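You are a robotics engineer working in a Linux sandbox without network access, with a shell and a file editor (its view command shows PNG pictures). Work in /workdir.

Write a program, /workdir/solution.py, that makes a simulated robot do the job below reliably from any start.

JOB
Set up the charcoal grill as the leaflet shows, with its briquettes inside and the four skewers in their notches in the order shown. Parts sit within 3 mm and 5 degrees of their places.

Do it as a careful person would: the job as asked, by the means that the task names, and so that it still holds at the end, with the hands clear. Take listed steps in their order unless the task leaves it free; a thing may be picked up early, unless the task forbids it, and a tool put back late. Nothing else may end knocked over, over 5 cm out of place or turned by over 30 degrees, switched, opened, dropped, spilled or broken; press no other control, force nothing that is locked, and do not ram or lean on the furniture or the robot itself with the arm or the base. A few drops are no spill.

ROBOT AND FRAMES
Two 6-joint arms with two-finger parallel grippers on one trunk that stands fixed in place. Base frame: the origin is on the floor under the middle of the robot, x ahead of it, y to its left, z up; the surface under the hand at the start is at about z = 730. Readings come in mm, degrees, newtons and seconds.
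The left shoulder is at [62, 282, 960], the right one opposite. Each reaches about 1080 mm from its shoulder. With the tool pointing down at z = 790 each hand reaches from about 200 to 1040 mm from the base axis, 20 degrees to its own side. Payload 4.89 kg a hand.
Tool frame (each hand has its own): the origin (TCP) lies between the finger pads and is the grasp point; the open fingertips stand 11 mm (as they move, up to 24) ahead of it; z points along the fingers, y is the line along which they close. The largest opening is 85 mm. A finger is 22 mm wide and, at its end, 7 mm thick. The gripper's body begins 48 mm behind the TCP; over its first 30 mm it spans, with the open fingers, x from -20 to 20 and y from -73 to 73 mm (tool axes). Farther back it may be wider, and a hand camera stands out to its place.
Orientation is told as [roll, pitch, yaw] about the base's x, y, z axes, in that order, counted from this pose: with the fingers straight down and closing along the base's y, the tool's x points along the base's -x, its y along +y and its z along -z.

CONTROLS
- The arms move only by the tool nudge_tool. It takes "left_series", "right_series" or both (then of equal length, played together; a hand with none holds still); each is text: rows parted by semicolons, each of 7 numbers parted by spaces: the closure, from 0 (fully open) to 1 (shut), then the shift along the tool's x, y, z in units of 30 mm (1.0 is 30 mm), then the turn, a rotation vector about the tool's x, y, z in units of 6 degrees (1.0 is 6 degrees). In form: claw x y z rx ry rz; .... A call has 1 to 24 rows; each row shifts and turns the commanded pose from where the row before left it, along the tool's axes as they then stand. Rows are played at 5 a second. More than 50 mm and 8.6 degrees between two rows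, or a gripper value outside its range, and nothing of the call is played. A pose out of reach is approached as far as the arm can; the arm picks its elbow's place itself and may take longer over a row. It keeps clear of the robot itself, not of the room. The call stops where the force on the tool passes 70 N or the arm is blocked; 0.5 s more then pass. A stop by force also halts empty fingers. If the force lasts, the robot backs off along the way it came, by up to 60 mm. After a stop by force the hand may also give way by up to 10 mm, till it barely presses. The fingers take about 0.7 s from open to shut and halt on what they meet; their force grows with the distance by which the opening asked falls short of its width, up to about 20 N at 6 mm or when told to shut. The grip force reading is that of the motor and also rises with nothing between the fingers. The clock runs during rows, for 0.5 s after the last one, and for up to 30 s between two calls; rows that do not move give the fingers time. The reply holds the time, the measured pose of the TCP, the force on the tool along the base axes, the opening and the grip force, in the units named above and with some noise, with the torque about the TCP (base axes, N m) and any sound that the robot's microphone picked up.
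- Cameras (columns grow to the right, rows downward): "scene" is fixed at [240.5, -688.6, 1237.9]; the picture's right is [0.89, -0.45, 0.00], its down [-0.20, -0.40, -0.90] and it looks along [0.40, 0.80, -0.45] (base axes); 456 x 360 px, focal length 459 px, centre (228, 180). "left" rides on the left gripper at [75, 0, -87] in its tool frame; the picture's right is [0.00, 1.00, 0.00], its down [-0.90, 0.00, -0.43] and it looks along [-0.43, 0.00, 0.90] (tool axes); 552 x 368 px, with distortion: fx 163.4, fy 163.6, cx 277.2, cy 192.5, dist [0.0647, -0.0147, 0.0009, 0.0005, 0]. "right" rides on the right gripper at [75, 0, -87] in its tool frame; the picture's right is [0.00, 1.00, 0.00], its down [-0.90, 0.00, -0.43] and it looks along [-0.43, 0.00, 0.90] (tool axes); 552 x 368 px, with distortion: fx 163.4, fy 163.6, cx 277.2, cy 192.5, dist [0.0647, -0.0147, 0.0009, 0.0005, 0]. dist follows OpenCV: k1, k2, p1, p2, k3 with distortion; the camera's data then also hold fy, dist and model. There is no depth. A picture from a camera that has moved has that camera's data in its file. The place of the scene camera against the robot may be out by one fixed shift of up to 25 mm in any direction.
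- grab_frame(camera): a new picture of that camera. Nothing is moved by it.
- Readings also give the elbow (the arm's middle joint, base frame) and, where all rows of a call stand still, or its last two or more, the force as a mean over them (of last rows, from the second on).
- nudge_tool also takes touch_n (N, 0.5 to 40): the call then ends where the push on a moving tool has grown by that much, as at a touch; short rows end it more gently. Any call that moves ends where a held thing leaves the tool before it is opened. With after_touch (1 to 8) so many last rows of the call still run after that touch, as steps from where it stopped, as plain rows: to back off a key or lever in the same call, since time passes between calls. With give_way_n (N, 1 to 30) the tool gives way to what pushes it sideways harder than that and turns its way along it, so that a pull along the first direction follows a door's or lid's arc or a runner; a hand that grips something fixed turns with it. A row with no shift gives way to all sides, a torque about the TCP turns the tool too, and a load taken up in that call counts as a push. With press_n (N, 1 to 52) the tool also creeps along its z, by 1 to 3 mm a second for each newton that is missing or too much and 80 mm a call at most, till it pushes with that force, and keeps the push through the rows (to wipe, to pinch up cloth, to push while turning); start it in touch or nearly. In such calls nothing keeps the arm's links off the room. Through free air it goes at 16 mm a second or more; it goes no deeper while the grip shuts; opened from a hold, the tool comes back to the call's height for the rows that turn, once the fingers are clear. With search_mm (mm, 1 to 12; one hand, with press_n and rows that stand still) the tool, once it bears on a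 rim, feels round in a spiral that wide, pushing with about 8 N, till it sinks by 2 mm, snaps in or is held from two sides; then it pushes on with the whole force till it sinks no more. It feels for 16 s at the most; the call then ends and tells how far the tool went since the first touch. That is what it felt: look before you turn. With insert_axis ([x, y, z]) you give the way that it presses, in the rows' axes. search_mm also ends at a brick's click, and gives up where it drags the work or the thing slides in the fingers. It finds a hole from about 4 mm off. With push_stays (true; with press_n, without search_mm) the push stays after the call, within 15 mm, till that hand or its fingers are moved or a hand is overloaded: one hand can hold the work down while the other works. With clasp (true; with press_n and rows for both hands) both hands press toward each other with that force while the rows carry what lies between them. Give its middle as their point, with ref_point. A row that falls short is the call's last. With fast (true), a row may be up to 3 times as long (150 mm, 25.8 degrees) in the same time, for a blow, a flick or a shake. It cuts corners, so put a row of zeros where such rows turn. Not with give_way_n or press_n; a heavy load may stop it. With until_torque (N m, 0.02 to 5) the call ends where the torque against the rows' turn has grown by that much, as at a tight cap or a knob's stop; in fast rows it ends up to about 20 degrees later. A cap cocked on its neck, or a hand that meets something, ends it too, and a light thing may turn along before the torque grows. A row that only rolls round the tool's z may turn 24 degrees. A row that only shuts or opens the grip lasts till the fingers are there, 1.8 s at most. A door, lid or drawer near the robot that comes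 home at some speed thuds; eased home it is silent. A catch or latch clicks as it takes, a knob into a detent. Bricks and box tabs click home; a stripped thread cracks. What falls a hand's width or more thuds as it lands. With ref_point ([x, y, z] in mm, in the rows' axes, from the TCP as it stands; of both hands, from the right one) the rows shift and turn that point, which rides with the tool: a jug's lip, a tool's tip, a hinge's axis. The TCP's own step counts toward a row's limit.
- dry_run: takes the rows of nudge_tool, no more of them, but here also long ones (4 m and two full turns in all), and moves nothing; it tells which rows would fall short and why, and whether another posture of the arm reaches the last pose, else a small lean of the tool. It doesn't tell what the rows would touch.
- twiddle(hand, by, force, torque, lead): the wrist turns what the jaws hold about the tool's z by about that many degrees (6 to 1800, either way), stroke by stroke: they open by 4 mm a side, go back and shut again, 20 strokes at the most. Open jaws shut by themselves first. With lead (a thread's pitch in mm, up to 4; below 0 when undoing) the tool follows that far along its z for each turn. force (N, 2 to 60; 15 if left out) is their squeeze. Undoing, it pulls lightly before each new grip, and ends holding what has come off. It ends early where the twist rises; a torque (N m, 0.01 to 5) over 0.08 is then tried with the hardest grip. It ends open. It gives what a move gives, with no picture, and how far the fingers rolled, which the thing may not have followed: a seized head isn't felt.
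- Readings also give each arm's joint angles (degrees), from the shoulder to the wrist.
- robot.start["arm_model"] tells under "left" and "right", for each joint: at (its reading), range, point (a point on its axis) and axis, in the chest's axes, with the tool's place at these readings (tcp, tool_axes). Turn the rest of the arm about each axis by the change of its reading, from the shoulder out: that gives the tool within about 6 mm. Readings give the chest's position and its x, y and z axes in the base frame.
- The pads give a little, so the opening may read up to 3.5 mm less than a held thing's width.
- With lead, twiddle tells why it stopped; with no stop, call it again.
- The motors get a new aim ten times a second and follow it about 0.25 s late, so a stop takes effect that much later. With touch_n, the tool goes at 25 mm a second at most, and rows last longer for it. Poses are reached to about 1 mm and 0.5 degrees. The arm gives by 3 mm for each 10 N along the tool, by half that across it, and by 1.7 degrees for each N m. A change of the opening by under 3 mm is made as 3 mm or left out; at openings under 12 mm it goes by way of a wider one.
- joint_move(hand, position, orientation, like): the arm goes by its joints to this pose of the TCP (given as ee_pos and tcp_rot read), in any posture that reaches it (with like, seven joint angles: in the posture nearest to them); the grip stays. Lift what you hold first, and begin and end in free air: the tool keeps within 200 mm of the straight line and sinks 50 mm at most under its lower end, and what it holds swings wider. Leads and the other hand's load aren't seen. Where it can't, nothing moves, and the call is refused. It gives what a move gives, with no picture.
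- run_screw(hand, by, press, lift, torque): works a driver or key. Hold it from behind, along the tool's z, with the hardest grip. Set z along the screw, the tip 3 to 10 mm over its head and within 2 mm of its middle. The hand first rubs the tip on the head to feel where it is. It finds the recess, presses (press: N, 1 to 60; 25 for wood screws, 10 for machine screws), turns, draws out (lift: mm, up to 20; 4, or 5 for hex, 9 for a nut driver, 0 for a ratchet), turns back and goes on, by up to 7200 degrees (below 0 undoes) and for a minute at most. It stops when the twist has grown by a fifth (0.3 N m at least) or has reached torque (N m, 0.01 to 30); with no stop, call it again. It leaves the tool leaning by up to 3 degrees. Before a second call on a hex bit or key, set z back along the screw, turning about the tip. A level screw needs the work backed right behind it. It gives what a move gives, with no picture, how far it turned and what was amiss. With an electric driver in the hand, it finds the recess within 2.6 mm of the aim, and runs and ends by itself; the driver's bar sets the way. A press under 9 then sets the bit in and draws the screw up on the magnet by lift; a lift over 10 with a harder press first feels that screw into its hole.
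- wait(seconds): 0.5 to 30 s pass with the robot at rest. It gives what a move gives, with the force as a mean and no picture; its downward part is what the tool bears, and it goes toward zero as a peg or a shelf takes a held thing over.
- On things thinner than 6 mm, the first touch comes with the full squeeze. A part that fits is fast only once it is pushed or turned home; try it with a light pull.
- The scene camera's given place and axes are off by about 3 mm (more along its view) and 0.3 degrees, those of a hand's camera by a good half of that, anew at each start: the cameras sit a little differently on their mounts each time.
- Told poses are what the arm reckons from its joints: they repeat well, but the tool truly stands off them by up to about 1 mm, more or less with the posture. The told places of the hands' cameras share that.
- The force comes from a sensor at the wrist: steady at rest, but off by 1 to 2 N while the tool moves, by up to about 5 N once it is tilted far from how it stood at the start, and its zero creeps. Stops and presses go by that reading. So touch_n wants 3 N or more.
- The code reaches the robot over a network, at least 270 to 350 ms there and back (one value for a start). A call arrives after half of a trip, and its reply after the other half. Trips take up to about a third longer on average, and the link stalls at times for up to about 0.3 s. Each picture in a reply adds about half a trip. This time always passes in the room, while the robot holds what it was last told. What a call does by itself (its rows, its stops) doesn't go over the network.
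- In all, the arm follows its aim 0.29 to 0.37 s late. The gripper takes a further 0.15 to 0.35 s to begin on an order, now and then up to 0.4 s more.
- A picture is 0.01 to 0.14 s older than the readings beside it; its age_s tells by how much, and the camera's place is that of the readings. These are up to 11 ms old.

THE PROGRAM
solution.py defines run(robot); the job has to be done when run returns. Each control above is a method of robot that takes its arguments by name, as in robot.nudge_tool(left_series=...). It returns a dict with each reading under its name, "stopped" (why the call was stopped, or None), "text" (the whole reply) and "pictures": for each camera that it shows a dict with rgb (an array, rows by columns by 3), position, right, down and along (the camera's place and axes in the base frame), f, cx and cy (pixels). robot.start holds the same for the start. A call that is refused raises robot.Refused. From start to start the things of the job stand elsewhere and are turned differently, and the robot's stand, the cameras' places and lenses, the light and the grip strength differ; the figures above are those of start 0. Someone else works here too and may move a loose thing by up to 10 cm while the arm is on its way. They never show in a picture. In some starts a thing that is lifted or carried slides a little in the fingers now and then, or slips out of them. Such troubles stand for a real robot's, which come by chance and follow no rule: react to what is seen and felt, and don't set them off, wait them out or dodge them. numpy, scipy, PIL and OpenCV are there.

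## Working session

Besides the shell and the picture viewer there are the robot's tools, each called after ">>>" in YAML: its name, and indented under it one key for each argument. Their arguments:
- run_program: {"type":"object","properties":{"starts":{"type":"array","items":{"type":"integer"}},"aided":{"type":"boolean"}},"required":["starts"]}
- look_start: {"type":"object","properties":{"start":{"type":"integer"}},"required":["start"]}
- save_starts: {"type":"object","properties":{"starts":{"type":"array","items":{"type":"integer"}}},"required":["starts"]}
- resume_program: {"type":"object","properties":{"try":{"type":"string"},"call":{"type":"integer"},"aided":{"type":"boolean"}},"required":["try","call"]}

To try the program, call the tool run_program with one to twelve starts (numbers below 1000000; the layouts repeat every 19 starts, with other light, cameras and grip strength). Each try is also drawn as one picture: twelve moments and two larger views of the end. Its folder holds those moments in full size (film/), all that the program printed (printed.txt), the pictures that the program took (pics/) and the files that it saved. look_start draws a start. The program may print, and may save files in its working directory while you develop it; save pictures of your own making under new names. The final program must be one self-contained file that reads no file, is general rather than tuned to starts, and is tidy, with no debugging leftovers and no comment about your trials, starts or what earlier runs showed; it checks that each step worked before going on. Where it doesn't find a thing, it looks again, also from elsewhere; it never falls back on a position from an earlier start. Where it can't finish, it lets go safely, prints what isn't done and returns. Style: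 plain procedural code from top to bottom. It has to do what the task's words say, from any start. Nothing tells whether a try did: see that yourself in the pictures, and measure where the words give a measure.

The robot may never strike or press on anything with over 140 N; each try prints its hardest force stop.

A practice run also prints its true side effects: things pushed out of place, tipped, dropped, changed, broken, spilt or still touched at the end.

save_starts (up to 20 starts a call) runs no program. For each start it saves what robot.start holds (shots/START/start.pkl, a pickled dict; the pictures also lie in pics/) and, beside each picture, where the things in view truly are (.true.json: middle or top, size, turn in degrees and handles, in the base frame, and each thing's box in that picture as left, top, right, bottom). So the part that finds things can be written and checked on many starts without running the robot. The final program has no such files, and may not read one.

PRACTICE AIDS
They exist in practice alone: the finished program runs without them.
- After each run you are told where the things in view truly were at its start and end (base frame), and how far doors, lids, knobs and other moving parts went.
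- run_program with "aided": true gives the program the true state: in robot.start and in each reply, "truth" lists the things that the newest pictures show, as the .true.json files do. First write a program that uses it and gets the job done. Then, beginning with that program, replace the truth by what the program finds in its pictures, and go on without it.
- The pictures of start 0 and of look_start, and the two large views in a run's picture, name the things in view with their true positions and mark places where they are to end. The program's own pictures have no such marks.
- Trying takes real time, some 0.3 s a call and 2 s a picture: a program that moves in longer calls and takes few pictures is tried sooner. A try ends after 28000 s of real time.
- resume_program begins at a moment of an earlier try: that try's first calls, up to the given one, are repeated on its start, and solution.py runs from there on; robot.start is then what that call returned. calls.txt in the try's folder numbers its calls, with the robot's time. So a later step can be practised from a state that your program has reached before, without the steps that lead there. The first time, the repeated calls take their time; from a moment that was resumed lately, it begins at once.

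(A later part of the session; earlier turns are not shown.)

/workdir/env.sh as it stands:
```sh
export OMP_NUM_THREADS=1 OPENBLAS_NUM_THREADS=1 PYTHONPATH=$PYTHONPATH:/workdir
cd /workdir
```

>>> run_program:
  starts: [1000,1001,1002,1003,1004,1005,1006,1007,1008,1009,1010,1011]
  aided: false

```text
start 1000: the program ran to its end; ended at 1112 s after 493 calls; force stops 0; side effects: none; picture: runs/037_start1000/film.png
truly, at the start (base frame, mm): grill base middle [528.0, 200.0, 781.0], turned -93.0 degrees; ash pan middle [411.0, 433.0, 739.0], turned -78.0 degrees; fire grate middle [654.0, 440.0, 740.0], turned 1.0 degrees; charcoal briquette middle [419.0, 281.0, 742.0], turned 7.0 degrees; charcoal briquette middle [737.0, 544.0, 742.0], turned -78.0 degrees; charcoal briquette middle [496.0, 571.0, 742.0], turned 160.0 degrees; charcoal briquette middle [766.0, 592.0, 742.0], turned 89.0 degrees; charcoal briquette middle [594.0, 555.0, 742.0], turned -65.0 degrees; long clay wall middle [675.0, 210.0, 773.0], turned -90.0 degrees; short clay wall middle [635.0, 270.0, 773.0], turned -90.0 degrees; long clay wall middle [715.0, 210.0, 773.0], turned -90.0 degrees; short clay wall middle [635.0, 150.0, 773.0], turned -90.0 degrees; notched rail middle [803.0, 61.0, 739.0], turned 88.0 degrees; notched rail middle [723.0, -36.0, 739.0], turned -85.0 degrees; tomato skewer middle [589.0, -130.0, 758.0], turned -93.0 degrees; shallot skewer middle [596.0, -6.0, 758.0], turned -93.0 degrees
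truly, at the end (base frame, mm): grill base middle [528.0, 200.0, 781.0], turned -93.0 degrees; ash pan middle [528.0, 200.0, 759.0], turned -93.0 degrees; fire grate middle [528.0, 200.0, 772.0], turned -93.0 degrees; charcoal briquette middle [531.0, 264.0, 784.0], turned 87.0 degrees; charcoal briquette middle [528.0, 201.0, 784.0], turned -93.0 degrees; charcoal briquette middle [525.0, 136.0, 784.0], turned 87.0 degrees; charcoal briquette middle [526.0, 169.0, 784.0], turned 87.0 degrees; charcoal briquette middle [529.0, 230.0, 784.0], turned -93.0 degrees; long clay wall middle [578.0, 199.0, 785.0], turned -93.0 degrees; short clay wall middle [522.0, 100.0, 785.0], turned 177.0 degrees; long clay wall middle [478.0, 204.0, 785.0], turned -93.0 degrees; short clay wall middle [532.0, 301.0, 785.0], turned -3.0 degrees; notched rail middle [478.0, 203.0, 829.0], turned 87.0 degrees; notched rail middle [578.0, 199.0, 829.0], turned -93.0 degrees; tomato skewer middle [531.0, 267.0, 829.0], turned -93.0 degrees; shallot skewer middle [529.0, 223.0, 829.0], turned -93.0 degrees

start 1001: the program ran to its end; ended at 1201 s after 522 calls; force stops 0; side effects: none; picture: runs/037_start1001/film.png
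truly, at the start (base frame, mm): grill base middle [613.0, 122.0, 781.0], turned -91.0 degrees; ash pan middle [541.0, 299.0, 739.0], turned -177.0 degrees; fire grate middle [659.0, 463.0, 740.0], turned 175.0 degrees; charcoal briquette middle [496.0, 208.0, 742.0], turned -81.0 degrees; charcoal briquette middle [883.0, 511.0, 742.0], turned 119.0 degrees; charcoal briquette middle [755.0, 316.0, 742.0], turned 59.0 degrees; charcoal briquette middle [884.0, 321.0, 742.0], turned 164.0 degrees; charcoal briquette middle [678.0, 302.0, 742.0], turned -120.0 degrees; long clay wall middle [805.0, 95.0, 773.0], turned -87.0 degrees; short clay wall middle [761.0, 152.0, 773.0], turned -87.0 degrees; long clay wall middle [845.0, 97.0, 773.0], turned -87.0 degrees; short clay wall middle [769.0, 32.0, 773.0], turned -87.0 degrees; notched rail middle [742.0, -183.0, 739.0], turned -87.0 degrees; notched rail middle [816.0, -227.0, 739.0], turned -98.0 degrees; tomato skewer middle [563.0, -192.0, 758.0], turned -96.0 degrees; shallot skewer middle [577.0, -68.0, 758.0], turned -96.0 degrees
truly, at the end (base frame, mm): grill base middle [613.0, 122.0, 781.0], turned -91.0 degrees; ash pan middle [614.0, 122.0, 759.0], turned 89.0 degrees; fire grate middle [614.0, 122.0, 772.0], turned 89.0 degrees; charcoal briquette middle [612.0, 90.0, 784.0], turned -91.0 degrees; charcoal briquette middle [613.0, 121.0, 784.0], turned 89.0 degrees; charcoal briquette middle [613.0, 154.0, 784.0], turned 89.0 degrees; charcoal briquette middle [612.0, 61.0, 784.0], turned 89.0 degrees; charcoal briquette middle [613.0, 184.0, 784.0], turned -90.0 degrees; long clay wall middle [562.0, 123.0, 785.0], turned -91.0 degrees; short clay wall middle [614.0, 222.0, 785.0], turned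 -1.0 degrees; long clay wall middle [663.0, 121.0, 785.0], turned -91.0 degrees; short clay wall middle [612.0, 22.0, 785.0], turned -1.0 degrees; notched rail middle [662.0, 121.0, 829.0], turned -91.0 degrees; notched rail middle [563.0, 122.0, 829.0], turned -91.0 degrees; tomato skewer middle [613.0, 188.0, 829.0], turned -90.0 degrees; shallot skewer middle [613.0, 144.0, 829.0], turned -90.0 degrees

start 1002: the program ran to its end; ended at 1082 s after 477 calls; force stops 0; side effects: none; picture: runs/037_start1002/film.png
truly, at the start (base frame, mm): grill base middle [501.0, 163.0, 781.0], turned -93.0 degrees; ash pan middle [401.0, 444.0, 739.0], turned -100.0 degrees; fire grate middle [565.0, 399.0, 740.0], turned -89.0 degrees; charcoal briquette middle [758.0, 188.0, 742.0], turned 143.0 degrees; charcoal briquette middle [665.0, 457.0, 742.0], turned 15.0 degrees; charcoal briquette middle [553.0, 539.0, 742.0], turned 164.0 degrees; charcoal briquette middle [710.0, 355.0, 742.0], turned 152.0 degrees; charcoal briquette middle [737.0, 478.0, 742.0], turned -117.0 degrees; long clay wall middle [656.0, 171.0, 773.0], turned -91.0 degrees; short clay wall middle [617.0, 232.0, 773.0], turned -91.0 degrees; long clay wall middle [696.0, 171.0, 773.0], turned -91.0 degrees; short clay wall middle [616.0, 112.0, 773.0], turned -91.0 degrees; notched rail middle [632.0, -137.0, 739.0], turned -89.0 degrees; notched rail middle [729.0, -113.0, 739.0], turned -72.0 degrees; tomato skewer middle [475.0, -170.0, 758.0], turned -69.0 degrees; shallot skewer middle [430.0, -55.0, 758.0], turned -69.0 degrees
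truly, at the end (base frame, mm): grill base middle [501.0, 163.0, 781.0], turned -93.0 degrees; charcoal briquette middle [497.0, 99.0, 784.0], turned 86.0 degrees; charcoal briquette middle [501.0, 162.0, 784.0], turned -94.0 degrees; charcoal briquette middle [503.0, 194.0, 784.0], turned 86.0 degrees; charcoal briquette middle [499.0, 131.0, 784.0], turned 86.0 degrees; charcoal briquette middle [505.0, 226.0, 784.0], turned -93.0 degrees; long clay wall middle [551.0, 161.0, 785.0], turned -93.0 degrees; short clay wall middle [495.0, 63.0, 785.0], turned 177.0 degrees; long clay wall middle [450.0, 167.0, 785.0], turned -93.0 degrees; short clay wall middle [506.0, 263.0, 785.0], turned -3.0 degrees; notched rail middle [550.0, 160.0, 829.0], turned -94.0 degrees; notched rail middle [451.0, 166.0, 829.0], turned -94.0 degrees; tomato skewer middle [505.0, 229.0, 829.0], turned -93.0 degrees; shallot skewer middle [502.0, 185.0, 829.0], turned -94.0 degrees; garlic skewer middle [499.0, 142.0, 829.0], turned -94.0 degrees; chilli skewer middle [496.0, 97.0, 829.0], turned -93.0 degrees

start 1003: the program ran to its end; ended at 981 s after 445 calls; force stops 0; side effects: none; picture: runs/037_start1003/film.png
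truly, at the start (base frame, mm): grill base middle [586.0, 317.0, 781.0], turned -87.0 degrees; ash pan middle [545.0, 554.0, 739.0], turned -77.0 degrees; fire grate middle [697.0, 542.0, 740.0], turned -102.0 degrees; charcoal briquette middle [801.0, 496.0, 742.0], turned 86.0 degrees; charcoal briquette middle [725.0, 724.0, 742.0], turned 133.0 degrees; charcoal briquette middle [868.0, 538.0, 742.0], turned -12.0 degrees; charcoal briquette middle [594.0, 719.0, 742.0], turned -61.0 degrees; charcoal briquette middle [900.0, 700.0, 742.0], turned 167.0 degrees; long clay wall middle [761.0, 287.0, 773.0], turned -94.0 degrees; short clay wall middle [725.0, 350.0, 773.0], turned -94.0 degrees; long clay wall middle [801.0, 284.0, 773.0], turned -94.0 degrees; short clay wall middle [717.0, 230.0, 773.0], turned -94.0 degrees; notched rail middle [846.0, -5.0, 739.0], turned 168.0 degrees; notched rail middle [869.0, 176.0, 739.0], turned 93.0 degrees; tomato skewer middle [573.0, 23.0, 758.0], turned -93.0 degrees; shallot skewer middle [580.0, 147.0, 758.0], turned -93.0 degrees
truly, at the end (base frame, mm): grill base middle [586.0, 317.0, 781.0], turned -87.0 degrees; ash pan middle [586.0, 317.0, 759.0], turned -87.0 degrees; fire grate middle [586.0, 318.0, 772.0], turned -88.0 degrees; charcoal briquette middle [583.0, 380.0, 784.0], turned 93.0 degrees; charcoal briquette middle [587.0, 287.0, 784.0], turned 92.0 degrees; charcoal briquette middle [588.0, 254.0, 784.0], turned -88.0 degrees; charcoal briquette middle [584.0, 349.0, 784.0], turned -88.0 degrees; charcoal briquette middle [586.0, 317.0, 784.0], turned 92.0 degrees; long clay wall middle [636.0, 320.0, 785.0], turned -87.0 degrees; short clay wall middle [591.0, 217.0, 785.0], turned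 -177.0 degrees; long clay wall middle [536.0, 315.0, 785.0], turned -87.0 degrees; short clay wall middle [581.0, 417.0, 785.0], turned 3.0 degrees; notched rail middle [536.0, 316.0, 829.0], turned -87.0 degrees; notched rail middle [636.0, 320.0, 829.0], turned 93.0 degrees; tomato skewer middle [583.0, 383.0, 829.0], turned -87.0 degrees; shallot skewer middle [585.0, 339.0, 829.0], turned -87.0 degrees

start 1004: the program ran to its end; ended at 2039 s after 850 calls; force stops 0; side effects: none; picture: runs/037_start1004/film.png
truly, at the start (base frame, mm): grill base middle [669.0, 100.0, 781.0], turned -89.0 degrees; ash pan middle [610.0, 321.0, 739.0], turned 103.0 degrees; fire grate middle [741.0, 364.0, 740.0], turned -88.0 degrees; charcoal briquette middle [827.0, 403.0, 742.0], turned -47.0 degrees; charcoal briquette middle [897.0, 318.0, 742.0], turned -173.0 degrees; charcoal briquette middle [624.0, 495.0, 742.0], turned 134.0 degrees; charcoal briquette middle [930.0, 504.0, 742.0], turned 91.0 degrees; charcoal briquette middle [829.0, 480.0, 742.0], turned -78.0 degrees; long clay wall middle [831.0, 95.0, 773.0], turned -94.0 degrees; short clay wall middle [795.0, 158.0, 773.0], turned -94.0 degrees; long clay wall middle [871.0, 92.0, 773.0], turned -94.0 degrees; short clay wall middle [787.0, 38.0, 773.0], turned -94.0 degrees; notched rail middle [777.0, -193.0, 739.0], turned -89.0 degrees; notched rail middle [958.0, -159.0, 739.0], turned -74.0 degrees; tomato skewer middle [641.0, -227.0, 758.0], turned -73.0 degrees; shallot skewer middle [604.0, -108.0, 758.0], turned -73.0 degrees
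truly, at the end (base frame, mm): grill base middle [669.0, 100.0, 781.0], turned -89.0 degrees; ash pan middle [670.0, 105.0, 762.0], turned 91.0 degrees; fire grate middle [672.0, 101.0, 774.0], turned -89.0 degrees; charcoal briquette middle [671.0, 69.0, 785.0], turned -90.0 degrees; charcoal briquette middle [670.0, 38.0, 784.0], turned 90.0 degrees; charcoal briquette middle [670.0, 101.0, 786.0], turned 91.0 degrees; charcoal briquette middle [930.0, 504.0, 742.0], turned 91.0 degrees; charcoal briquette middle [659.0, 351.0, 742.0], turned -89.0 degrees; long clay wall middle [831.0, 95.0, 773.0], turned -94.0 degrees; short clay wall middle [795.0, 158.0, 773.0], turned -94.0 degrees; long clay wall middle [871.0, 92.0, 773.0], turned -94.0 degrees; short clay wall middle [787.0, 38.0, 773.0], turned -94.0 degrees; notched rail middle [777.0, -193.0, 739.0], turned -89.0 degrees; notched rail middle [958.0, -159.0, 739.0], turned -74.0 degrees; tomato skewer middle [641.0, -227.0, 758.0], turned -73.0 degrees; shallot skewer middle [604.0, -108.0, 758.0], turned -73.0 degrees
Stopped: the briquette would not go in. Not in place: briquette, short wall, long wall, rail, tomato, shallot, garlic, pepper.

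start 1005: the program ran to its end; ended at 1115 s after 490 calls; force stops 0; side effects: none; picture: runs/037_start1005/film.png
truly, at the start (base frame, mm): grill base middle [670.0, 107.0, 781.0], turned -89.0 degrees; ash pan middle [597.0, 405.0, 739.0], turned 75.0 degrees; fire grate middle [803.0, 499.0, 740.0], turned 151.0 degrees; charcoal briquette middle [710.0, 341.0, 742.0], turned -71.0 degrees; charcoal briquette middle [817.0, 326.0, 742.0], turned -126.0 degrees; charcoal briquette middle [700.0, 265.0, 742.0], turned -108.0 degrees; charcoal briquette middle [886.0, 350.0, 742.0], turned -174.0 degrees; long clay wall middle [825.0, 110.0, 773.0], turned -90.0 degrees; short clay wall middle [785.0, 170.0, 773.0], turned -90.0 degrees; long clay wall middle [865.0, 110.0, 773.0], turned -90.0 degrees; short clay wall middle [785.0, 50.0, 773.0], turned -90.0 degrees; notched rail middle [785.0, -145.0, 739.0], turned -90.0 degrees; notched rail middle [852.0, -174.0, 739.0], turned -84.0 degrees; tomato skewer middle [671.0, -193.0, 758.0], turned -92.0 degrees; shallot skewer middle [675.0, -69.0, 758.0], turned -92.0 degrees; garlic skewer middle [670.0, -256.0, 758.0], turned -92.0 degrees
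truly, at the end (base frame, mm): grill base middle [670.0, 107.0, 781.0], turned -89.0 degrees; ash pan middle [669.0, 107.0, 759.0], turned 91.0 degrees; fire grate middle [670.0, 107.0, 772.0], turned 91.0 degrees; charcoal briquette middle [669.0, 137.0, 784.0], turned -88.0 degrees; charcoal briquette middle [670.0, 108.0, 784.0], turned -89.0 degrees; charcoal briquette middle [668.0, 170.0, 784.0], turned -89.0 degrees; charcoal briquette middle [670.0, 75.0, 784.0], turned 92.0 degrees; charcoal briquette middle [672.0, 44.0, 784.0], turned 92.0 degrees; long clay wall middle [720.0, 109.0, 785.0], turned -89.0 degrees; short clay wall middle [673.0, 8.0, 785.0], turned -179.0 degrees; long clay wall middle [620.0, 106.0, 785.0], turned -89.0 degrees; short clay wall middle [667.0, 207.0, 785.0], turned 1.0 degrees; notched rail middle [720.0, 109.0, 829.0], turned -88.0 degrees; notched rail middle [620.0, 106.0, 829.0], turned -88.0 degrees; tomato skewer middle [668.0, 173.0, 829.0], turned -88.0 degrees; shallot skewer middle [669.0, 130.0, 829.0], turned -88.0 degrees

start 1006: the program ran to its end; ended at 1219 s after 516 calls; force stops 0; side effects: none; picture: runs/037_start1006/film.png
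truly, at the start (base frame, mm): grill base middle [655.0, 216.0, 781.0], turned -77.0 degrees; ash pan middle [605.0, 445.0, 739.0], turned -90.0 degrees; fire grate middle [773.0, 473.0, 740.0], turned -115.0 degrees; charcoal briquette middle [515.0, 401.0, 742.0], turned 95.0 degrees; charcoal briquette middle [893.0, 452.0, 742.0], turned 47.0 degrees; charcoal briquette middle [536.0, 584.0, 742.0], turned -27.0 degrees; charcoal briquette middle [608.0, 607.0, 742.0], turned -67.0 degrees; charcoal briquette middle [820.0, 642.0, 742.0], turned -146.0 degrees; long clay wall middle [859.0, 199.0, 773.0], turned -100.0 degrees; short clay wall middle [831.0, 266.0, 773.0], turned -100.0 degrees; long clay wall middle [899.0, 192.0, 773.0], turned -100.0 degrees; short clay wall middle [809.0, 147.0, 773.0], turned -100.0 degrees; notched rail middle [768.0, -55.0, 739.0], turned -85.0 degrees; notched rail middle [880.0, -86.0, 739.0], turned -103.0 degrees; tomato skewer middle [596.0, -116.0, 758.0], turned -96.0 degrees; shallot skewer middle [609.0, 7.0, 758.0], turned -96.0 degrees
truly, at the end (base frame, mm): grill base middle [655.0, 216.0, 781.0], turned -77.0 degrees; ash pan middle [655.0, 216.0, 759.0], turned -77.0 degrees; fire grate middle [655.0, 216.0, 772.0], turned -77.0 degrees; charcoal briquette middle [641.0, 276.0, 784.0], turned 103.0 degrees; charcoal briquette middle [648.0, 246.0, 784.0], turned 103.0 degrees; charcoal briquette middle [669.0, 155.0, 784.0], turned 104.0 degrees; charcoal briquette middle [654.0, 216.0, 784.0], turned -77.0 degrees; charcoal briquette middle [662.0, 185.0, 784.0], turned 103.0 degrees; long clay wall middle [704.0, 226.0, 785.0], turned -77.0 degrees; short clay wall middle [632.0, 313.0, 785.0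], turned -167.0 degrees; long clay wall middle [606.0, 203.0, 785.0], turned -77.0 degrees; short clay wall middle [678.0, 118.0, 785.0], turned -167.0 degrees; notched rail middle [606.0, 204.0, 829.0], turned -77.0 degrees; notched rail middle [704.0, 226.0, 829.0], turned -77.0 degrees; tomato skewer middle [640.0, 280.0, 829.0], turned -77.0 degrees; shallot skewer middle [650.0, 237.0, 829.0], turned -77.0 degrees

start 1007: the program ran to its end; ended at 1036 s after 457 calls; force stops 0; side effects: none; picture: runs/037_start1007/film.png
truly, at the start (base frame, mm): grill base middle [573.0, 102.0, 781.0], turned -92.0 degrees; ash pan middle [435.0, 304.0, 739.0], turned 95.0 degrees; fire grate middle [583.0, 450.0, 740.0], turned 67.0 degrees; charcoal briquette middle [647.0, -148.0, 742.0], turned 74.0 degrees; charcoal briquette middle [755.0, 392.0, 742.0], turned 50.0 degrees; charcoal briquette middle [861.0, 439.0, 742.0], turned 138.0 degrees; charcoal briquette middle [791.0, 266.0, 742.0], turned 122.0 degrees; charcoal briquette middle [548.0, 268.0, 742.0], turned -115.0 degrees; long clay wall middle [725.0, 110.0, 773.0], turned -90.0 degrees; short clay wall middle [685.0, 170.0, 773.0], turned -90.0 degrees; long clay wall middle [765.0, 110.0, 773.0], turned -90.0 degrees; short clay wall middle [685.0, 50.0, 773.0], turned -90.0 degrees; notched rail middle [823.0, -93.0, 739.0], turned -97.0 degrees; notched rail middle [748.0, -230.0, 739.0], turned -94.0 degrees; tomato skewer middle [510.0, -230.0, 758.0], turned -77.0 degrees; shallot skewer middle [483.0, -109.0, 758.0], turned -77.0 degrees
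truly, at the end (base frame, mm): grill base middle [573.0, 102.0, 781.0], turned -92.0 degrees; ash pan middle [574.0, 103.0, 759.0], turned 88.0 degrees; fire grate middle [573.0, 102.0, 772.0], turned 88.0 degrees; charcoal briquette middle [571.0, 40.0, 784.0], turned 88.0 degrees; charcoal briquette middle [575.0, 134.0, 784.0], turned 88.0 degrees; charcoal briquette middle [573.0, 102.0, 784.0], turned 88.0 degrees; charcoal briquette middle [572.0, 70.0, 784.0], turned 88.0 degrees; charcoal briquette middle [575.0, 164.0, 784.0], turned -92.0 degrees; long clay wall middle [624.0, 101.0, 785.0], turned -92.0 degrees; short clay wall middle [570.0, 2.0, 785.0], turned 178.0 degrees; long clay wall middle [523.0, 104.0, 785.0], turned -92.0 degrees; short clay wall middle [576.0, 203.0, 785.0], turned -2.0 degrees; notched rail middle [623.0, 101.0, 829.0], turned -92.0 degrees; notched rail middle [523.0, 104.0, 829.0], turned -92.0 degrees; tomato skewer middle [576.0, 168.0, 829.0], turned -92.0 degrees; shallot skewer middle [574.0, 124.0, 829.0], turned -92.0 degrees

start 1008: the program ran to its end; ended at 969 s after 440 calls; force stops 0; side effects: none; picture: runs/037_start1008/film.png
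truly, at the start (base frame, mm): grill base middle [524.0, 126.0, 781.0], turned -94.0 degrees; ash pan middle [388.0, 311.0, 739.0], turned -88.0 degrees; fire grate middle [524.0, 391.0, 740.0], turned -116.0 degrees; charcoal briquette middle [679.0, 447.0, 742.0], turned -2.0 degrees; charcoal briquette middle [842.0, 513.0, 742.0], turned 119.0 degrees; charcoal briquette middle [689.0, 334.0, 742.0], turned 142.0 degrees; charcoal briquette middle [721.0, 261.0, 742.0], turned 90.0 degrees; charcoal briquette middle [783.0, 151.0, 742.0], turned 114.0 degrees; long clay wall middle [675.0, 110.0, 773.0], turned -90.0 degrees; short clay wall middle [635.0, 170.0, 773.0], turned -90.0 degrees; long clay wall middle [715.0, 110.0, 773.0], turned -90.0 degrees; short clay wall middle [635.0, 50.0, 773.0], turned -90.0 degrees; notched rail middle [634.0, -149.0, 739.0], turned -91.0 degrees; notched rail middle [689.0, -178.0, 739.0], turned -82.0 degrees; tomato skewer middle [495.0, -229.0, 758.0], turned -75.0 degrees; shallot skewer middle [463.0, -109.0, 758.0], turned -75.0 degrees
truly, at the end (base frame, mm): grill base middle [524.0, 126.0, 781.0], turned -94.0 degrees; ash pan middle [525.0, 127.0, 759.0], turned -94.0 degrees; fire grate middle [524.0, 126.0, 772.0], turned -94.0 degrees; charcoal briquette middle [523.0, 126.0, 784.0], turned -94.0 degrees; charcoal briquette middle [526.0, 158.0, 784.0], turned 87.0 degrees; charcoal briquette middle [519.0, 63.0, 784.0], turned 86.0 degrees; charcoal briquette middle [528.0, 188.0, 784.0], turned 86.0 degrees; charcoal briquette middle [522.0, 95.0, 784.0], turned 87.0 degrees; long clay wall middle [474.0, 130.0, 785.0], turned -94.0 degrees; short clay wall middle [529.0, 226.0, 785.0], turned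 -3.0 degrees; long clay wall middle [574.0, 123.0, 785.0], turned -94.0 degrees; short clay wall middle [517.0, 26.0, 785.0], turned -4.0 degrees; notched rail middle [474.0, 130.0, 829.0], turned -94.0 degrees; notched rail middle [574.0, 123.0, 829.0], turned -94.0 degrees; tomato skewer middle [528.0, 192.0, 829.0], turned -94.0 degrees; shallot skewer middle [526.0, 148.0, 829.0], turned -94.0 degrees

start 1009: the program ran to its end; ended at 1234 s after 546 calls; force stops 0; side effects: none; picture: runs/037_start1009/film.png
truly, at the start (base frame, mm): grill base middle [563.0, 195.0, 781.0], turned -85.0 degrees; ash pan middle [477.0, 429.0, 739.0], turned -124.0 degrees; fire grate middle [617.0, 527.0, 740.0], turned -95.0 degrees; charcoal briquette middle [438.0, 274.0, 742.0], turned 33.0 degrees; charcoal briquette middle [880.0, 508.0, 742.0], turned -155.0 degrees; charcoal briquette middle [614.0, 388.0, 742.0], turned 42.0 degrees; charcoal briquette middle [820.0, 490.0, 742.0], turned 16.0 degrees; charcoal briquette middle [723.0, 477.0, 742.0], turned 67.0 degrees; long clay wall middle [752.0, 239.0, 773.0], turned -72.0 degrees; short clay wall middle [696.0, 284.0, 773.0], turned -72.0 degrees; long clay wall middle [791.0, 251.0, 773.0], turned -72.0 degrees; short clay wall middle [732.0, 169.0, 773.0], turned -72.0 degrees; notched rail middle [699.0, -111.0, 739.0], turned -79.0 degrees; notched rail middle [854.0, -139.0, 739.0], turned 88.0 degrees; tomato skewer middle [540.0, -151.0, 758.0], turned -64.0 degrees; shallot skewer middle [486.0, -40.0, 758.0], turned -64.0 degrees
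truly, at the end (base frame, mm): grill base middle [563.0, 195.0, 781.0], turned -85.0 degrees; ash pan middle [563.0, 195.0, 759.0], turned -85.0 degrees; fire grate middle [564.0, 195.0, 772.0], turned -85.0 degrees; charcoal briquette middle [558.0, 257.0, 784.0], turned 95.0 degrees; charcoal briquette middle [566.0, 163.0, 784.0], turned 95.0 degrees; charcoal briquette middle [561.0, 226.0, 784.0], turned 95.0 degrees; charcoal briquette middle [569.0, 131.0, 784.0], turned -85.0 degrees; charcoal briquette middle [563.0, 195.0, 784.0], turned 95.0 degrees; long clay wall middle [513.0, 191.0, 785.0], turned -85.0 degrees; short clay wall middle [554.0, 295.0, 785.0], turned 5.0 degrees; long clay wall middle [614.0, 199.0, 785.0], turned -85.0 degrees; short clay wall middle [572.0, 94.0, 785.0], turned 5.0 degrees; notched rail middle [514.0, 190.0, 829.0], turned -85.0 degrees; notched rail middle [614.0, 199.0, 829.0], turned 95.0 degrees; tomato skewer middle [558.0, 260.0, 829.0], turned -85.0 degrees; shallot skewer middle [562.0, 216.0, 829.0], turned -85.0 degrees

start 1010: the program ran to its end; ended at 1213 s after 524 calls; force stops 0; side effects: none; picture: runs/037_start1010/film.png
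truly, at the start (base frame, mm): grill base middle [659.0, 151.0, 781.0], turned 82.0 degrees; ash pan middle [596.0, 406.0, 739.0], turned 90.0 degrees; fire grate middle [715.0, 389.0, 740.0], turned -98.0 degrees; charcoal briquette middle [843.0, 529.0, 742.0], turned 136.0 degrees; charcoal briquette middle [832.0, 383.0, 742.0], turned 102.0 degrees; charcoal briquette middle [956.0, 197.0, 742.0], turned -168.0 degrees; charcoal briquette middle [933.0, 396.0, 742.0], turned -100.0 degrees; charcoal briquette middle [991.0, 541.0, 742.0], turned -40.0 degrees; long clay wall middle [847.0, 200.0, 773.0], turned -93.0 degrees; short clay wall middle [810.0, 262.0, 773.0], turned -93.0 degrees; long clay wall middle [887.0, 199.0, 773.0], turned -93.0 degrees; short clay wall middle [804.0, 142.0, 773.0], turned -93.0 degrees; notched rail middle [819.0, -123.0, 739.0], turned -103.0 degrees; notched rail middle [974.0, -144.0, 739.0], turned -79.0 degrees; tomato skewer middle [664.0, -140.0, 758.0], turned -91.0 degrees; shallot skewer middle [666.0, -16.0, 758.0], turned -91.0 degrees
truly, at the end (base frame, mm): grill base middle [659.0, 151.0, 781.0], turned 82.0 degrees; ash pan middle [660.0, 151.0, 759.0], turned 82.0 degrees; fire grate middle [659.0, 152.0, 772.0], turned -98.0 degrees; charcoal briquette middle [655.0, 120.0, 784.0], turned 81.0 degrees; charcoal briquette middle [651.0, 89.0, 784.0], turned 82.0 degrees; charcoal briquette middle [669.0, 213.0, 784.0], turned -98.0 degrees; charcoal briquette middle [665.0, 182.0, 784.0], turned -99.0 degrees; charcoal briquette middle [660.0, 150.0, 784.0], turned -98.0 degrees; long clay wall middle [709.0, 143.0, 785.0], turned -98.0 degrees; short clay wall middle [645.0, 52.0, 785.0], turned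 172.0 degrees; long clay wall middle [610.0, 159.0, 785.0], turned -99.0 degrees; short clay wall middle [674.0, 250.0, 785.0], turned -8.0 degrees; notched rail middle [709.0, 143.0, 829.0], turned -99.0 degrees; notched rail middle [610.0, 159.0, 829.0], turned -99.0 degrees; tomato skewer middle [669.0, 216.0, 829.0], turned -98.0 degrees; shallot skewer middle [663.0, 173.0, 829.0], turned -98.0 degrees

start 1011: the program ran to its end; ended at 1057 s after 463 calls; force stops 0; side effects: none; picture: runs/037_start1011/film.png
truly, at the start (base frame, mm): grill base middle [519.0, 124.0, 781.0], turned 23.0 degrees; ash pan middle [443.0, 396.0, 739.0], turned 93.0 degrees; fire grate middle [560.0, 349.0, 740.0], turned -103.0 degrees; charcoal briquette middle [795.0, 372.0, 742.0], turned 172.0 degrees; charcoal briquette middle [723.0, 359.0, 742.0], turned -22.0 degrees; charcoal briquette middle [696.0, 467.0, 742.0], turned 100.0 degrees; charcoal briquette middle [737.0, 274.0, 742.0], turned -106.0 degrees; charcoal briquette middle [649.0, 541.0, 742.0], turned -174.0 degrees; long clay wall middle [764.0, 96.0, 773.0], turned -92.0 degrees; short clay wall middle [726.0, 158.0, 773.0], turned -92.0 degrees; long clay wall middle [804.0, 95.0, 773.0], turned -92.0 degrees; short clay wall middle [722.0, 38.0, 773.0], turned -92.0 degrees; notched rail middle [685.0, -146.0, 739.0], turned -83.0 degrees; notched rail middle [836.0, -169.0, 739.0], turned -109.0 degrees; tomato skewer middle [553.0, -157.0, 758.0], turned -89.0 degrees; shallot skewer middle [550.0, -33.0, 758.0], turned -89.0 degrees
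truly, at the end (base frame, mm): grill base middle [519.0, 124.0, 781.0], turned 23.0 degrees; ash pan middle [520.0, 123.0, 759.0], turned 23.0 degrees; fire grate middle [519.0, 124.0, 772.0], turned -157.0 degrees; charcoal briquette middle [548.0, 137.0, 784.0], turned -157.0 degrees; charcoal briquette middle [577.0, 148.0, 784.0], turned 23.0 degrees; charcoal briquette middle [490.0, 112.0, 784.0], turned 23.0 degrees; charcoal briquette middle [463.0, 100.0, 784.0], turned -156.0 degrees; charcoal briquette middle [520.0, 124.0, 784.0], turned -157.0 degrees; long clay wall middle [539.0, 78.0, 785.0], turned -157.0 degrees; short clay wall middle [611.0, 164.0, 785.0], turned -67.0 degrees; long clay wall middle [499.0, 170.0, 785.0], turned -157.0 degrees; short clay wall middle [426.0, 85.0, 785.0], turned -67.0 degrees; notched rail middle [539.0, 78.0, 829.0], turned -157.0 degrees; notched rail middle [500.0, 170.0, 829.0], turned -157.0 degrees; tomato skewer middle [580.0, 149.0, 829.0], turned -157.0 degrees; shallot skewer middle [539.0, 132.0, 829.0], turned -157.0 degrees
```

View /workdir/runs/037_start1004/film.png

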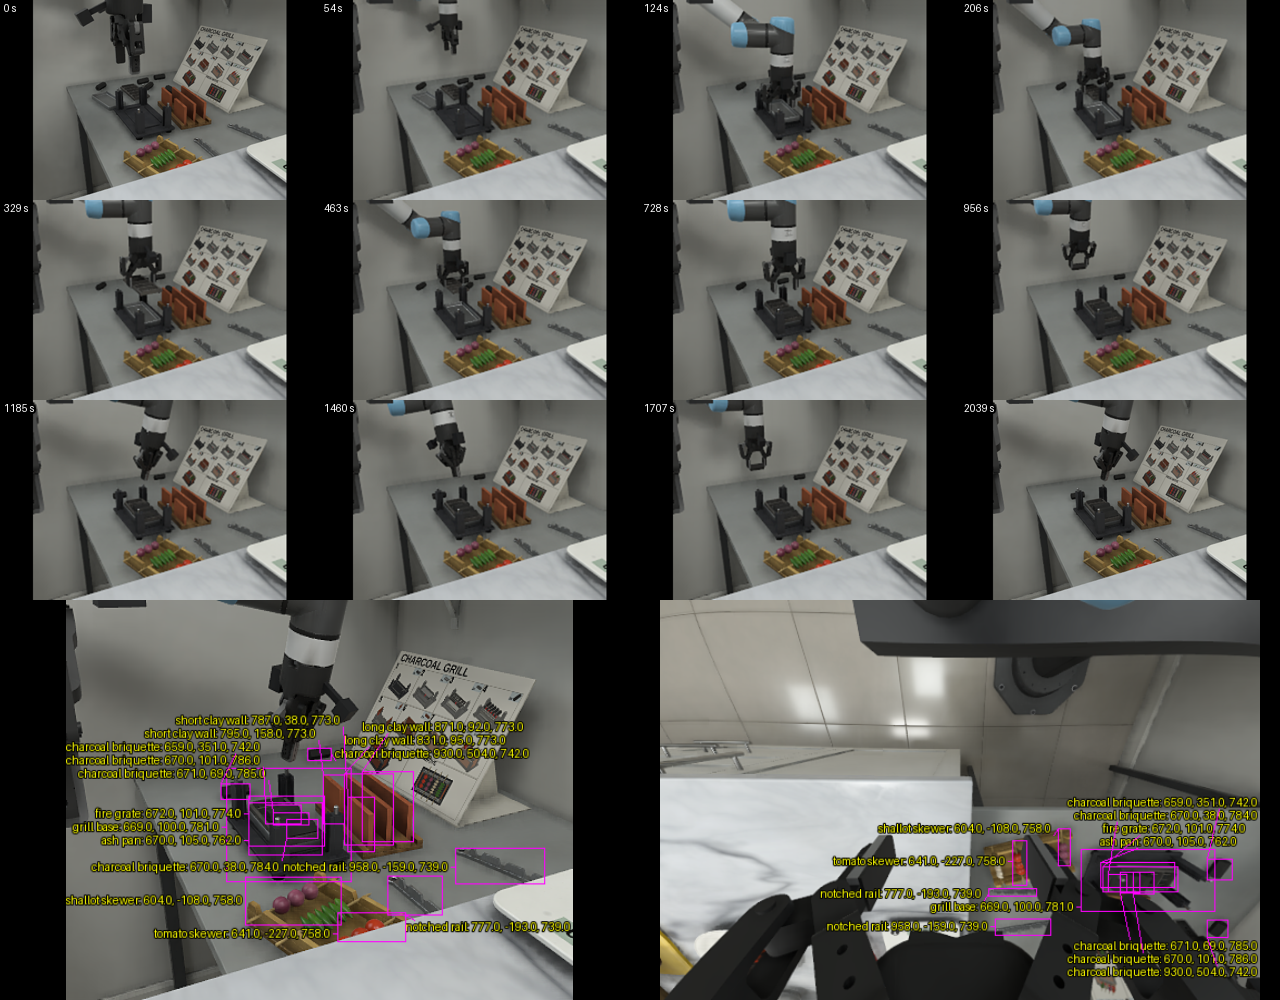

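```bash
cd /workdir && . ./env.sh && ls runs/037_start1004 && ls runs/037_start1004/pics | wc -l && cat tmp/calls.py && head -5 runs/037_start1004/calls.txt | cut -c1-300 && cat dev/events.py && cat dev/harness.py
```

```text
calls.txt
film
film.png
pics
printed.txt
solution.py
484
import pickle,sys
d=pickle.load(open('runs/%s/log.pkl'%sys.argv[1],'rb'))
for k in range(int(sys.argv[2]),int(sys.argv[3])+1):
    m,kw,r=d['log'][k-1]
    if m=='grab_frame': print(k,'look'); continue
    key=[x for x in kw if 'series' in x][0]; h=key.split('_')[0]; rows=kw[key].split(';')
    print(k,len(rows),'ask %.1f'%(85*(1-float(rows[0].split()[0]))),r[h+'_ee_pos'],'w',r[h+'_grip_width'],'F',r[h+'_grasp_force'],r[h+'_force'],(r['stopped'] or '')[:150])
1 2.5 s nudge_tool
2 2.8 s grab_frame
3 4.8 s nudge_tool
4 5.1 s grab_frame
5 8.2 s nudge_tool
"""For tries without a log: the look-rounds (four leaning pictures in a row), each with the picture before it."""
import sys,glob,json,cv2,numpy as np
sys.path.insert(0,'/workdir')
from core import told_camera,inverse,CAMERA_MOUNT,tilt_of,yaw_of
rows=[]
for d in sys.argv[1:]:
    fs=sorted(glob.glob('/workdir/runs/%s/pics/*.json'%d),key=lambda f:int(f.split('/')[-1].split('_')[0]))[3:]
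    K=[int(f.split('/')[-1].split('_')[0]) for f in fs]; H=[told_camera(json.load(open(f)))@inverse(CAMERA_MOUNT) for f in fs]
    i=14; ev=[]
    while i<len(fs)-4:
        if all(abs(tilt_of(h)-15)<2.5 for h in H[i:i+4]) and all(abs((yaw_of(H[j+1])-yaw_of(H[j]))%360-90)<8 for j in range(i,i+3)): ev.append(i); i+=4
        else: i+=1
    print(d,[(K[i],K[i]-K[i-1],np.mean([h[:2,3] for h in H[i:i+4]],0).round().tolist()) for i in ev])
    for i in ev:
        t=[cv2.resize(np.uint8(255*(cv2.imread(fs[j][:-4]+'png')[:270,76:476]/255.)**0.7),(320,216)) for j in (i-1,i+1)]
        cv2.putText(t[0],'%s:%d'%(d[-3:],K[i-1]),(4,18),0,0.6,(0,255,255),2); cv2.putText(t[1],'%d'%K[i+1],(4,18),0,0.6,(0,255,255),2); rows.append(np.hstack(t+[np.full((216,8,3),255,np.uint8)]))
rows+=[np.zeros_like(rows[0])]*(-len(rows)%3)
cv2.imwrite('/workdir/tmp/m.png',np.vstack([np.hstack(rows[i:i+3]) for i in range(0,len(rows),3)]))

# ======== development harness
import pickle as _pk, traceback as _tb, time as _tm, re as _re
import warnings as _w; _w.filterwarnings('ignore', 'Gimbal')
np.set_printoptions(precision=1, suppress=True, linewidth=200)
_LOG, _TXT = [], []
_NAMES = {'grill base':'base','ash pan':'pan','fire grate':'grate','charcoal briquette':'briquette','long clay wall':'long wall','short clay wall':'short wall','notched rail':'rail','tomato skewer':'tomato','shallot skewer':'shallot','garlic skewer':'garlic','chilli skewer':'pepper'}
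def _say(*a): _TXT.append('[%d %.0fs] ' % (len(_LOG), state.get('reply', {}).get('time_s', 0)) + _re.sub(r'\[ +', '[', _re.sub(r'(?<=\S) +', ' ', ' '.join(str(x) for x in a))))
def _p(f): return np.r_[f[:3, 3], Rotation.from_matrix(f[:3, :3]).as_euler('xyz', degrees=True)]
def _true(name, frame):
    T = [t for t in (state.get('_truth') or []) if _NAMES.get(t['name']) == name]
    if not T: return ''
    c = KINDS[name]['corners']; c = carried(frame, (c.min(0) + c.max(0)) / 2); t = min(T, key=lambda t: np.linalg.norm(t['centre'] - c))
    return 'ERR %s %.1f tilt %s/%.1f' % ((c - t['centre']) @ frame[:3, :3], (yaw_of(frame) - t['yaw'] - 90 * (name in SKEWERS) + 90) % 180 - 90, t['tilt'], np.degrees(np.arccos(min(1, abs(frame[2, 2])))))
class _Recorder:
    def __init__(self, robot): self.r = robot; self.start = robot.start; self.Refused = robot.Refused
    def __getattr__(self, method):
        def call(**kw):
            r = getattr(self.r, method)(**kw); _LOG.append((method, kw, _pack(r)))
            if method == 'grab_frame': state['_truth'] = r.get('truth')
            else:
                h = 'left' if 'left_series' in kw else 'right'; o = {k: v for k, v in kw.items() if 'series' not in k}
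                extra = [l for l in r['text'].split('\n') if not _re.match('time_s|left|right|chest|stopped', l)]
                if r['stopped'] or extra:
                    _say('   call', h, o, r[h + '_ee_pos'], 'F', r[h + '_force'], 'w', r[h + '_grip_width'], _re.sub(r'stopped in row (\d+).*as much as was asked.*', r'TOUCH \1', r['stopped'] or ''), extra or '')
            return r
        return call
def _pack(r):
    r = dict(r); r['pictures'] = {k: dict(p, rgb=cv2.imencode('.png', p['rgb'])[1]) for k, p in (r.get('pictures') or {}).items()}; return r
def _wrap(name, before=None, after=None):
    f = globals().get(name)
    if f is None: return
    def g(*a, **k):
        if before: before(*a, **k)
        r = f(*a, **k)
        if after: after(r, *a, **k)
        return r
    globals()[name] = g
_HELD, _STATES, _DROP = [], [], {}
def _held(r, plan, v):
    t = plan['thing']; v = dict(v, hand=plan['hand'])
    _say('  HELD', t['name'], r, 'd', change_between(plan['taken'], plan['held']), 'w', width(v['hand']), 'F', state['reply'][v['hand'] + '_grasp_force'], 'nominal', _true(t['name'], v['where'] @ plan['taken']))
    _HELD.append(dict(k=len(_LOG), name=t['name'], taken=plan['taken'], pinch=plan['pinch'], held=plan['held']))
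def _snap(tag, **k):
    _STATES.append(dict(k, tag=tag, k=len(_LOG), state=_pk.dumps({a: b for a, b in state.items() if a not in ('robot', 'reply', '_truth')})))
def _idx(t): return [t is e for e in state['things']].index(True)
def _hooks():
    _wrap('measure_table', None, lambda r: _say('table', np.array(state['table']), *[change_between(CAMERA_MOUNT, m) for m in state['mount'].values()]))
    _wrap('find', None, lambda r, n, *a, **k: _say('find', n, None if r is None else _p(r)))
    _wrap('take_stock', lambda t, *a, **k: (_say('!! TAKE STOCK', t['name'], _p(t['pose'])), _snap('stock', index=_idx(t))),
          lambda r, t, *a, **k: (_say('!! STOCK ->', t['name'], _p(t['pose']), _true(t['name'], t['pose'])), _snap('stocked', index=_idx(t))))
    _wrap('locate', lambda t, *a: _say(' locate', t['name'], _p(t['pose']), 'placed' * (t['place'] is not None)), lambda r, t, *a: _say(' LOCATED', t['name'], '%.2f' % r, _p(t['pose']), 'placed' * (t['place'] is not None), _true(t['name'], t['pose'])))
    _wrap('next_move', lambda n: _snap('move', name=n), lambda r, n: _say('==== plan DRAG RELAY', n, _p(r['thing']['pose']), r['hand'], _p(r['touch']), r['pull'][:2, 3]) if 'pull' in r else _say('==== plan', r['thing']['name'], _p(r['thing']['pose']), r['hand'], 'across', r['across'], 'tilts %.0f %.0f' % (tilt_of(r['thing']['pose'] @ r['take']), tilt_of(r['target'] @ r['hold'])), 'to', _p(r['target']) if r['place'] is None else _p(r['place'])[[0, 1, 5]], 'RELAY' if r['place'] is None else '', '%.1f' % r['cost']))
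    _wrap('judge', None, lambda r, n, g, V, *a, **k: state['table'] and len(_STATES) and _say('  judge%d' % len(V), n, 'd', change_between(g, r[0]), '%.2f %.2f' % r[1:3], _true(n, r[0]), _p(r[0]) if len(V) > 1 else ''))
    _wrap('fit', None, lambda r, n, g, V, *a, **k: (V[0]['camera'] is V[0]['mount'] or 'fittings' in k) and _say('    fit', n, 'd', change_between(g, r[0]), '%.2f' % r[1], _true(n, (np.eye(4) if 'fittings' in k else V[0]['where']) @ r[0])))
    _wrap('sight_in_hand', None, _held)
    _wrap('look', lambda h: state.update(_aim=state['aim'][h]), lambda r, h: _say(' look', h, _p(r['where']), 'vs aim', change_between(state['_aim'], r['where'])))
    _wrap('play', None, lambda r, *a, **k: r == 'fell short' and _say('!! FELL SHORT'))
    for n in ('pick_up', 'insert', 'set_down'): _wrap(n, None, lambda r, *a, n=n: _say(' %s ->' % n, r))
    _wrap('let_go', lambda plan: _say(' let go at', _p(inverse(the('base')['pose']) @ read_pose(plan['hand']) @ plan['held']), 'F', state['reply'][plan['hand'] + '_force']))
def _inject(groups, chance):
    """Opens the fingers at a random row of a carry, to imitate a slip."""
    rng = np.random.default_rng(int(sum(abs(v) for h in SIDE for v in state['reply'][h + '_ee_pos']) * 10)); names = groups[rng.integers(len(groups))]
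    _say('INJECT on', names); robot = state['robot']; nudge = robot.nudge_tool
    def arm(plan):
        t = plan['thing']; _DROP.clear()
        if t['name'] in names and not t.get('dropped') and rng.random() < chance.get(t['name'], 0.7): t['dropped'] = True; _DROP.update(call=rng.choice(_CALLS))
    _wrap('carry_out', arm)
    def nudge_tool(**kw):
        key = [k for k in kw if 'series' in k][0]; rows = [r.split() for r in kw[key].split(';')]
        moving = [i for i, r in enumerate(rows) if max(abs(float(v)) for v in r[1:]) > 0.1]
        if not (_DROP and state['held'] and len(moving) > 2): return nudge(**kw)
        _DROP['call'] -= 1
        if _DROP['call'] >= 0: return nudge(**kw)
        at = rng.choice(moving); rows = (rows + [['0'] * 7] * 3)[:min(at + 3, 24)]; h = key.split('_')[0]
        for r in rows[max(at - 1, 0):]: r[0] = '%.3f' % max(0, 1 - (width(h) + 12) / 85)
        _DROP.clear(); r = nudge(**dict(kw, **{key: '; '.join(' '.join(r) for r in rows)})); _say('!! DROPPED', state['held']['thing']['name'], 'row', at, r[h + '_ee_pos'])
        return dict(r, stopped='the held thing left the tool')
    robot.nudge_tool = nudge_tool
def _keep_going():
    inner = assemble
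    def outer():
        if _INJECT: _inject(*_INJECT)
        try: return inner()
        except Trouble as e: _say('!! TROUBLE', e); raise
    globals()['assemble'] = outer
_core_run, _INJECT, _RESUME, _CALLS = run, None, None, [0, 1, 2, 2, 2, 2, 3, 3]
def _resume(robot):
    state.update(_pk.loads(_RESUME['state']), robot=robot, reply=robot.start if 'left_ee_pos' in robot.start else _RESUME['reply'])
    try:
        if _RESUME['tag'] == 'stock': take_stock(state['things'][_RESUME['index']])
        assemble()
    except Trouble as e: print('Not done', e)
def run(robot):
    _hooks(); _keep_going(); t = _tm.time()
    try: (_resume if _RESUME else _core_run)(_Recorder(robot))
    except Exception: _say(_tb.format_exc()); print(_tb.format_exc()[-600:])
    _say('real time %.0f cpu %.0f' % (_tm.time() - t, _tm.process_time()))
    _pk.dump(dict(start=_pack(robot.start), log=_LOG, held=_HELD, states=_STATES), open('log.pkl', 'wb')); open('log.txt', 'w').write('\n'.join(_TXT) + '\n')
```

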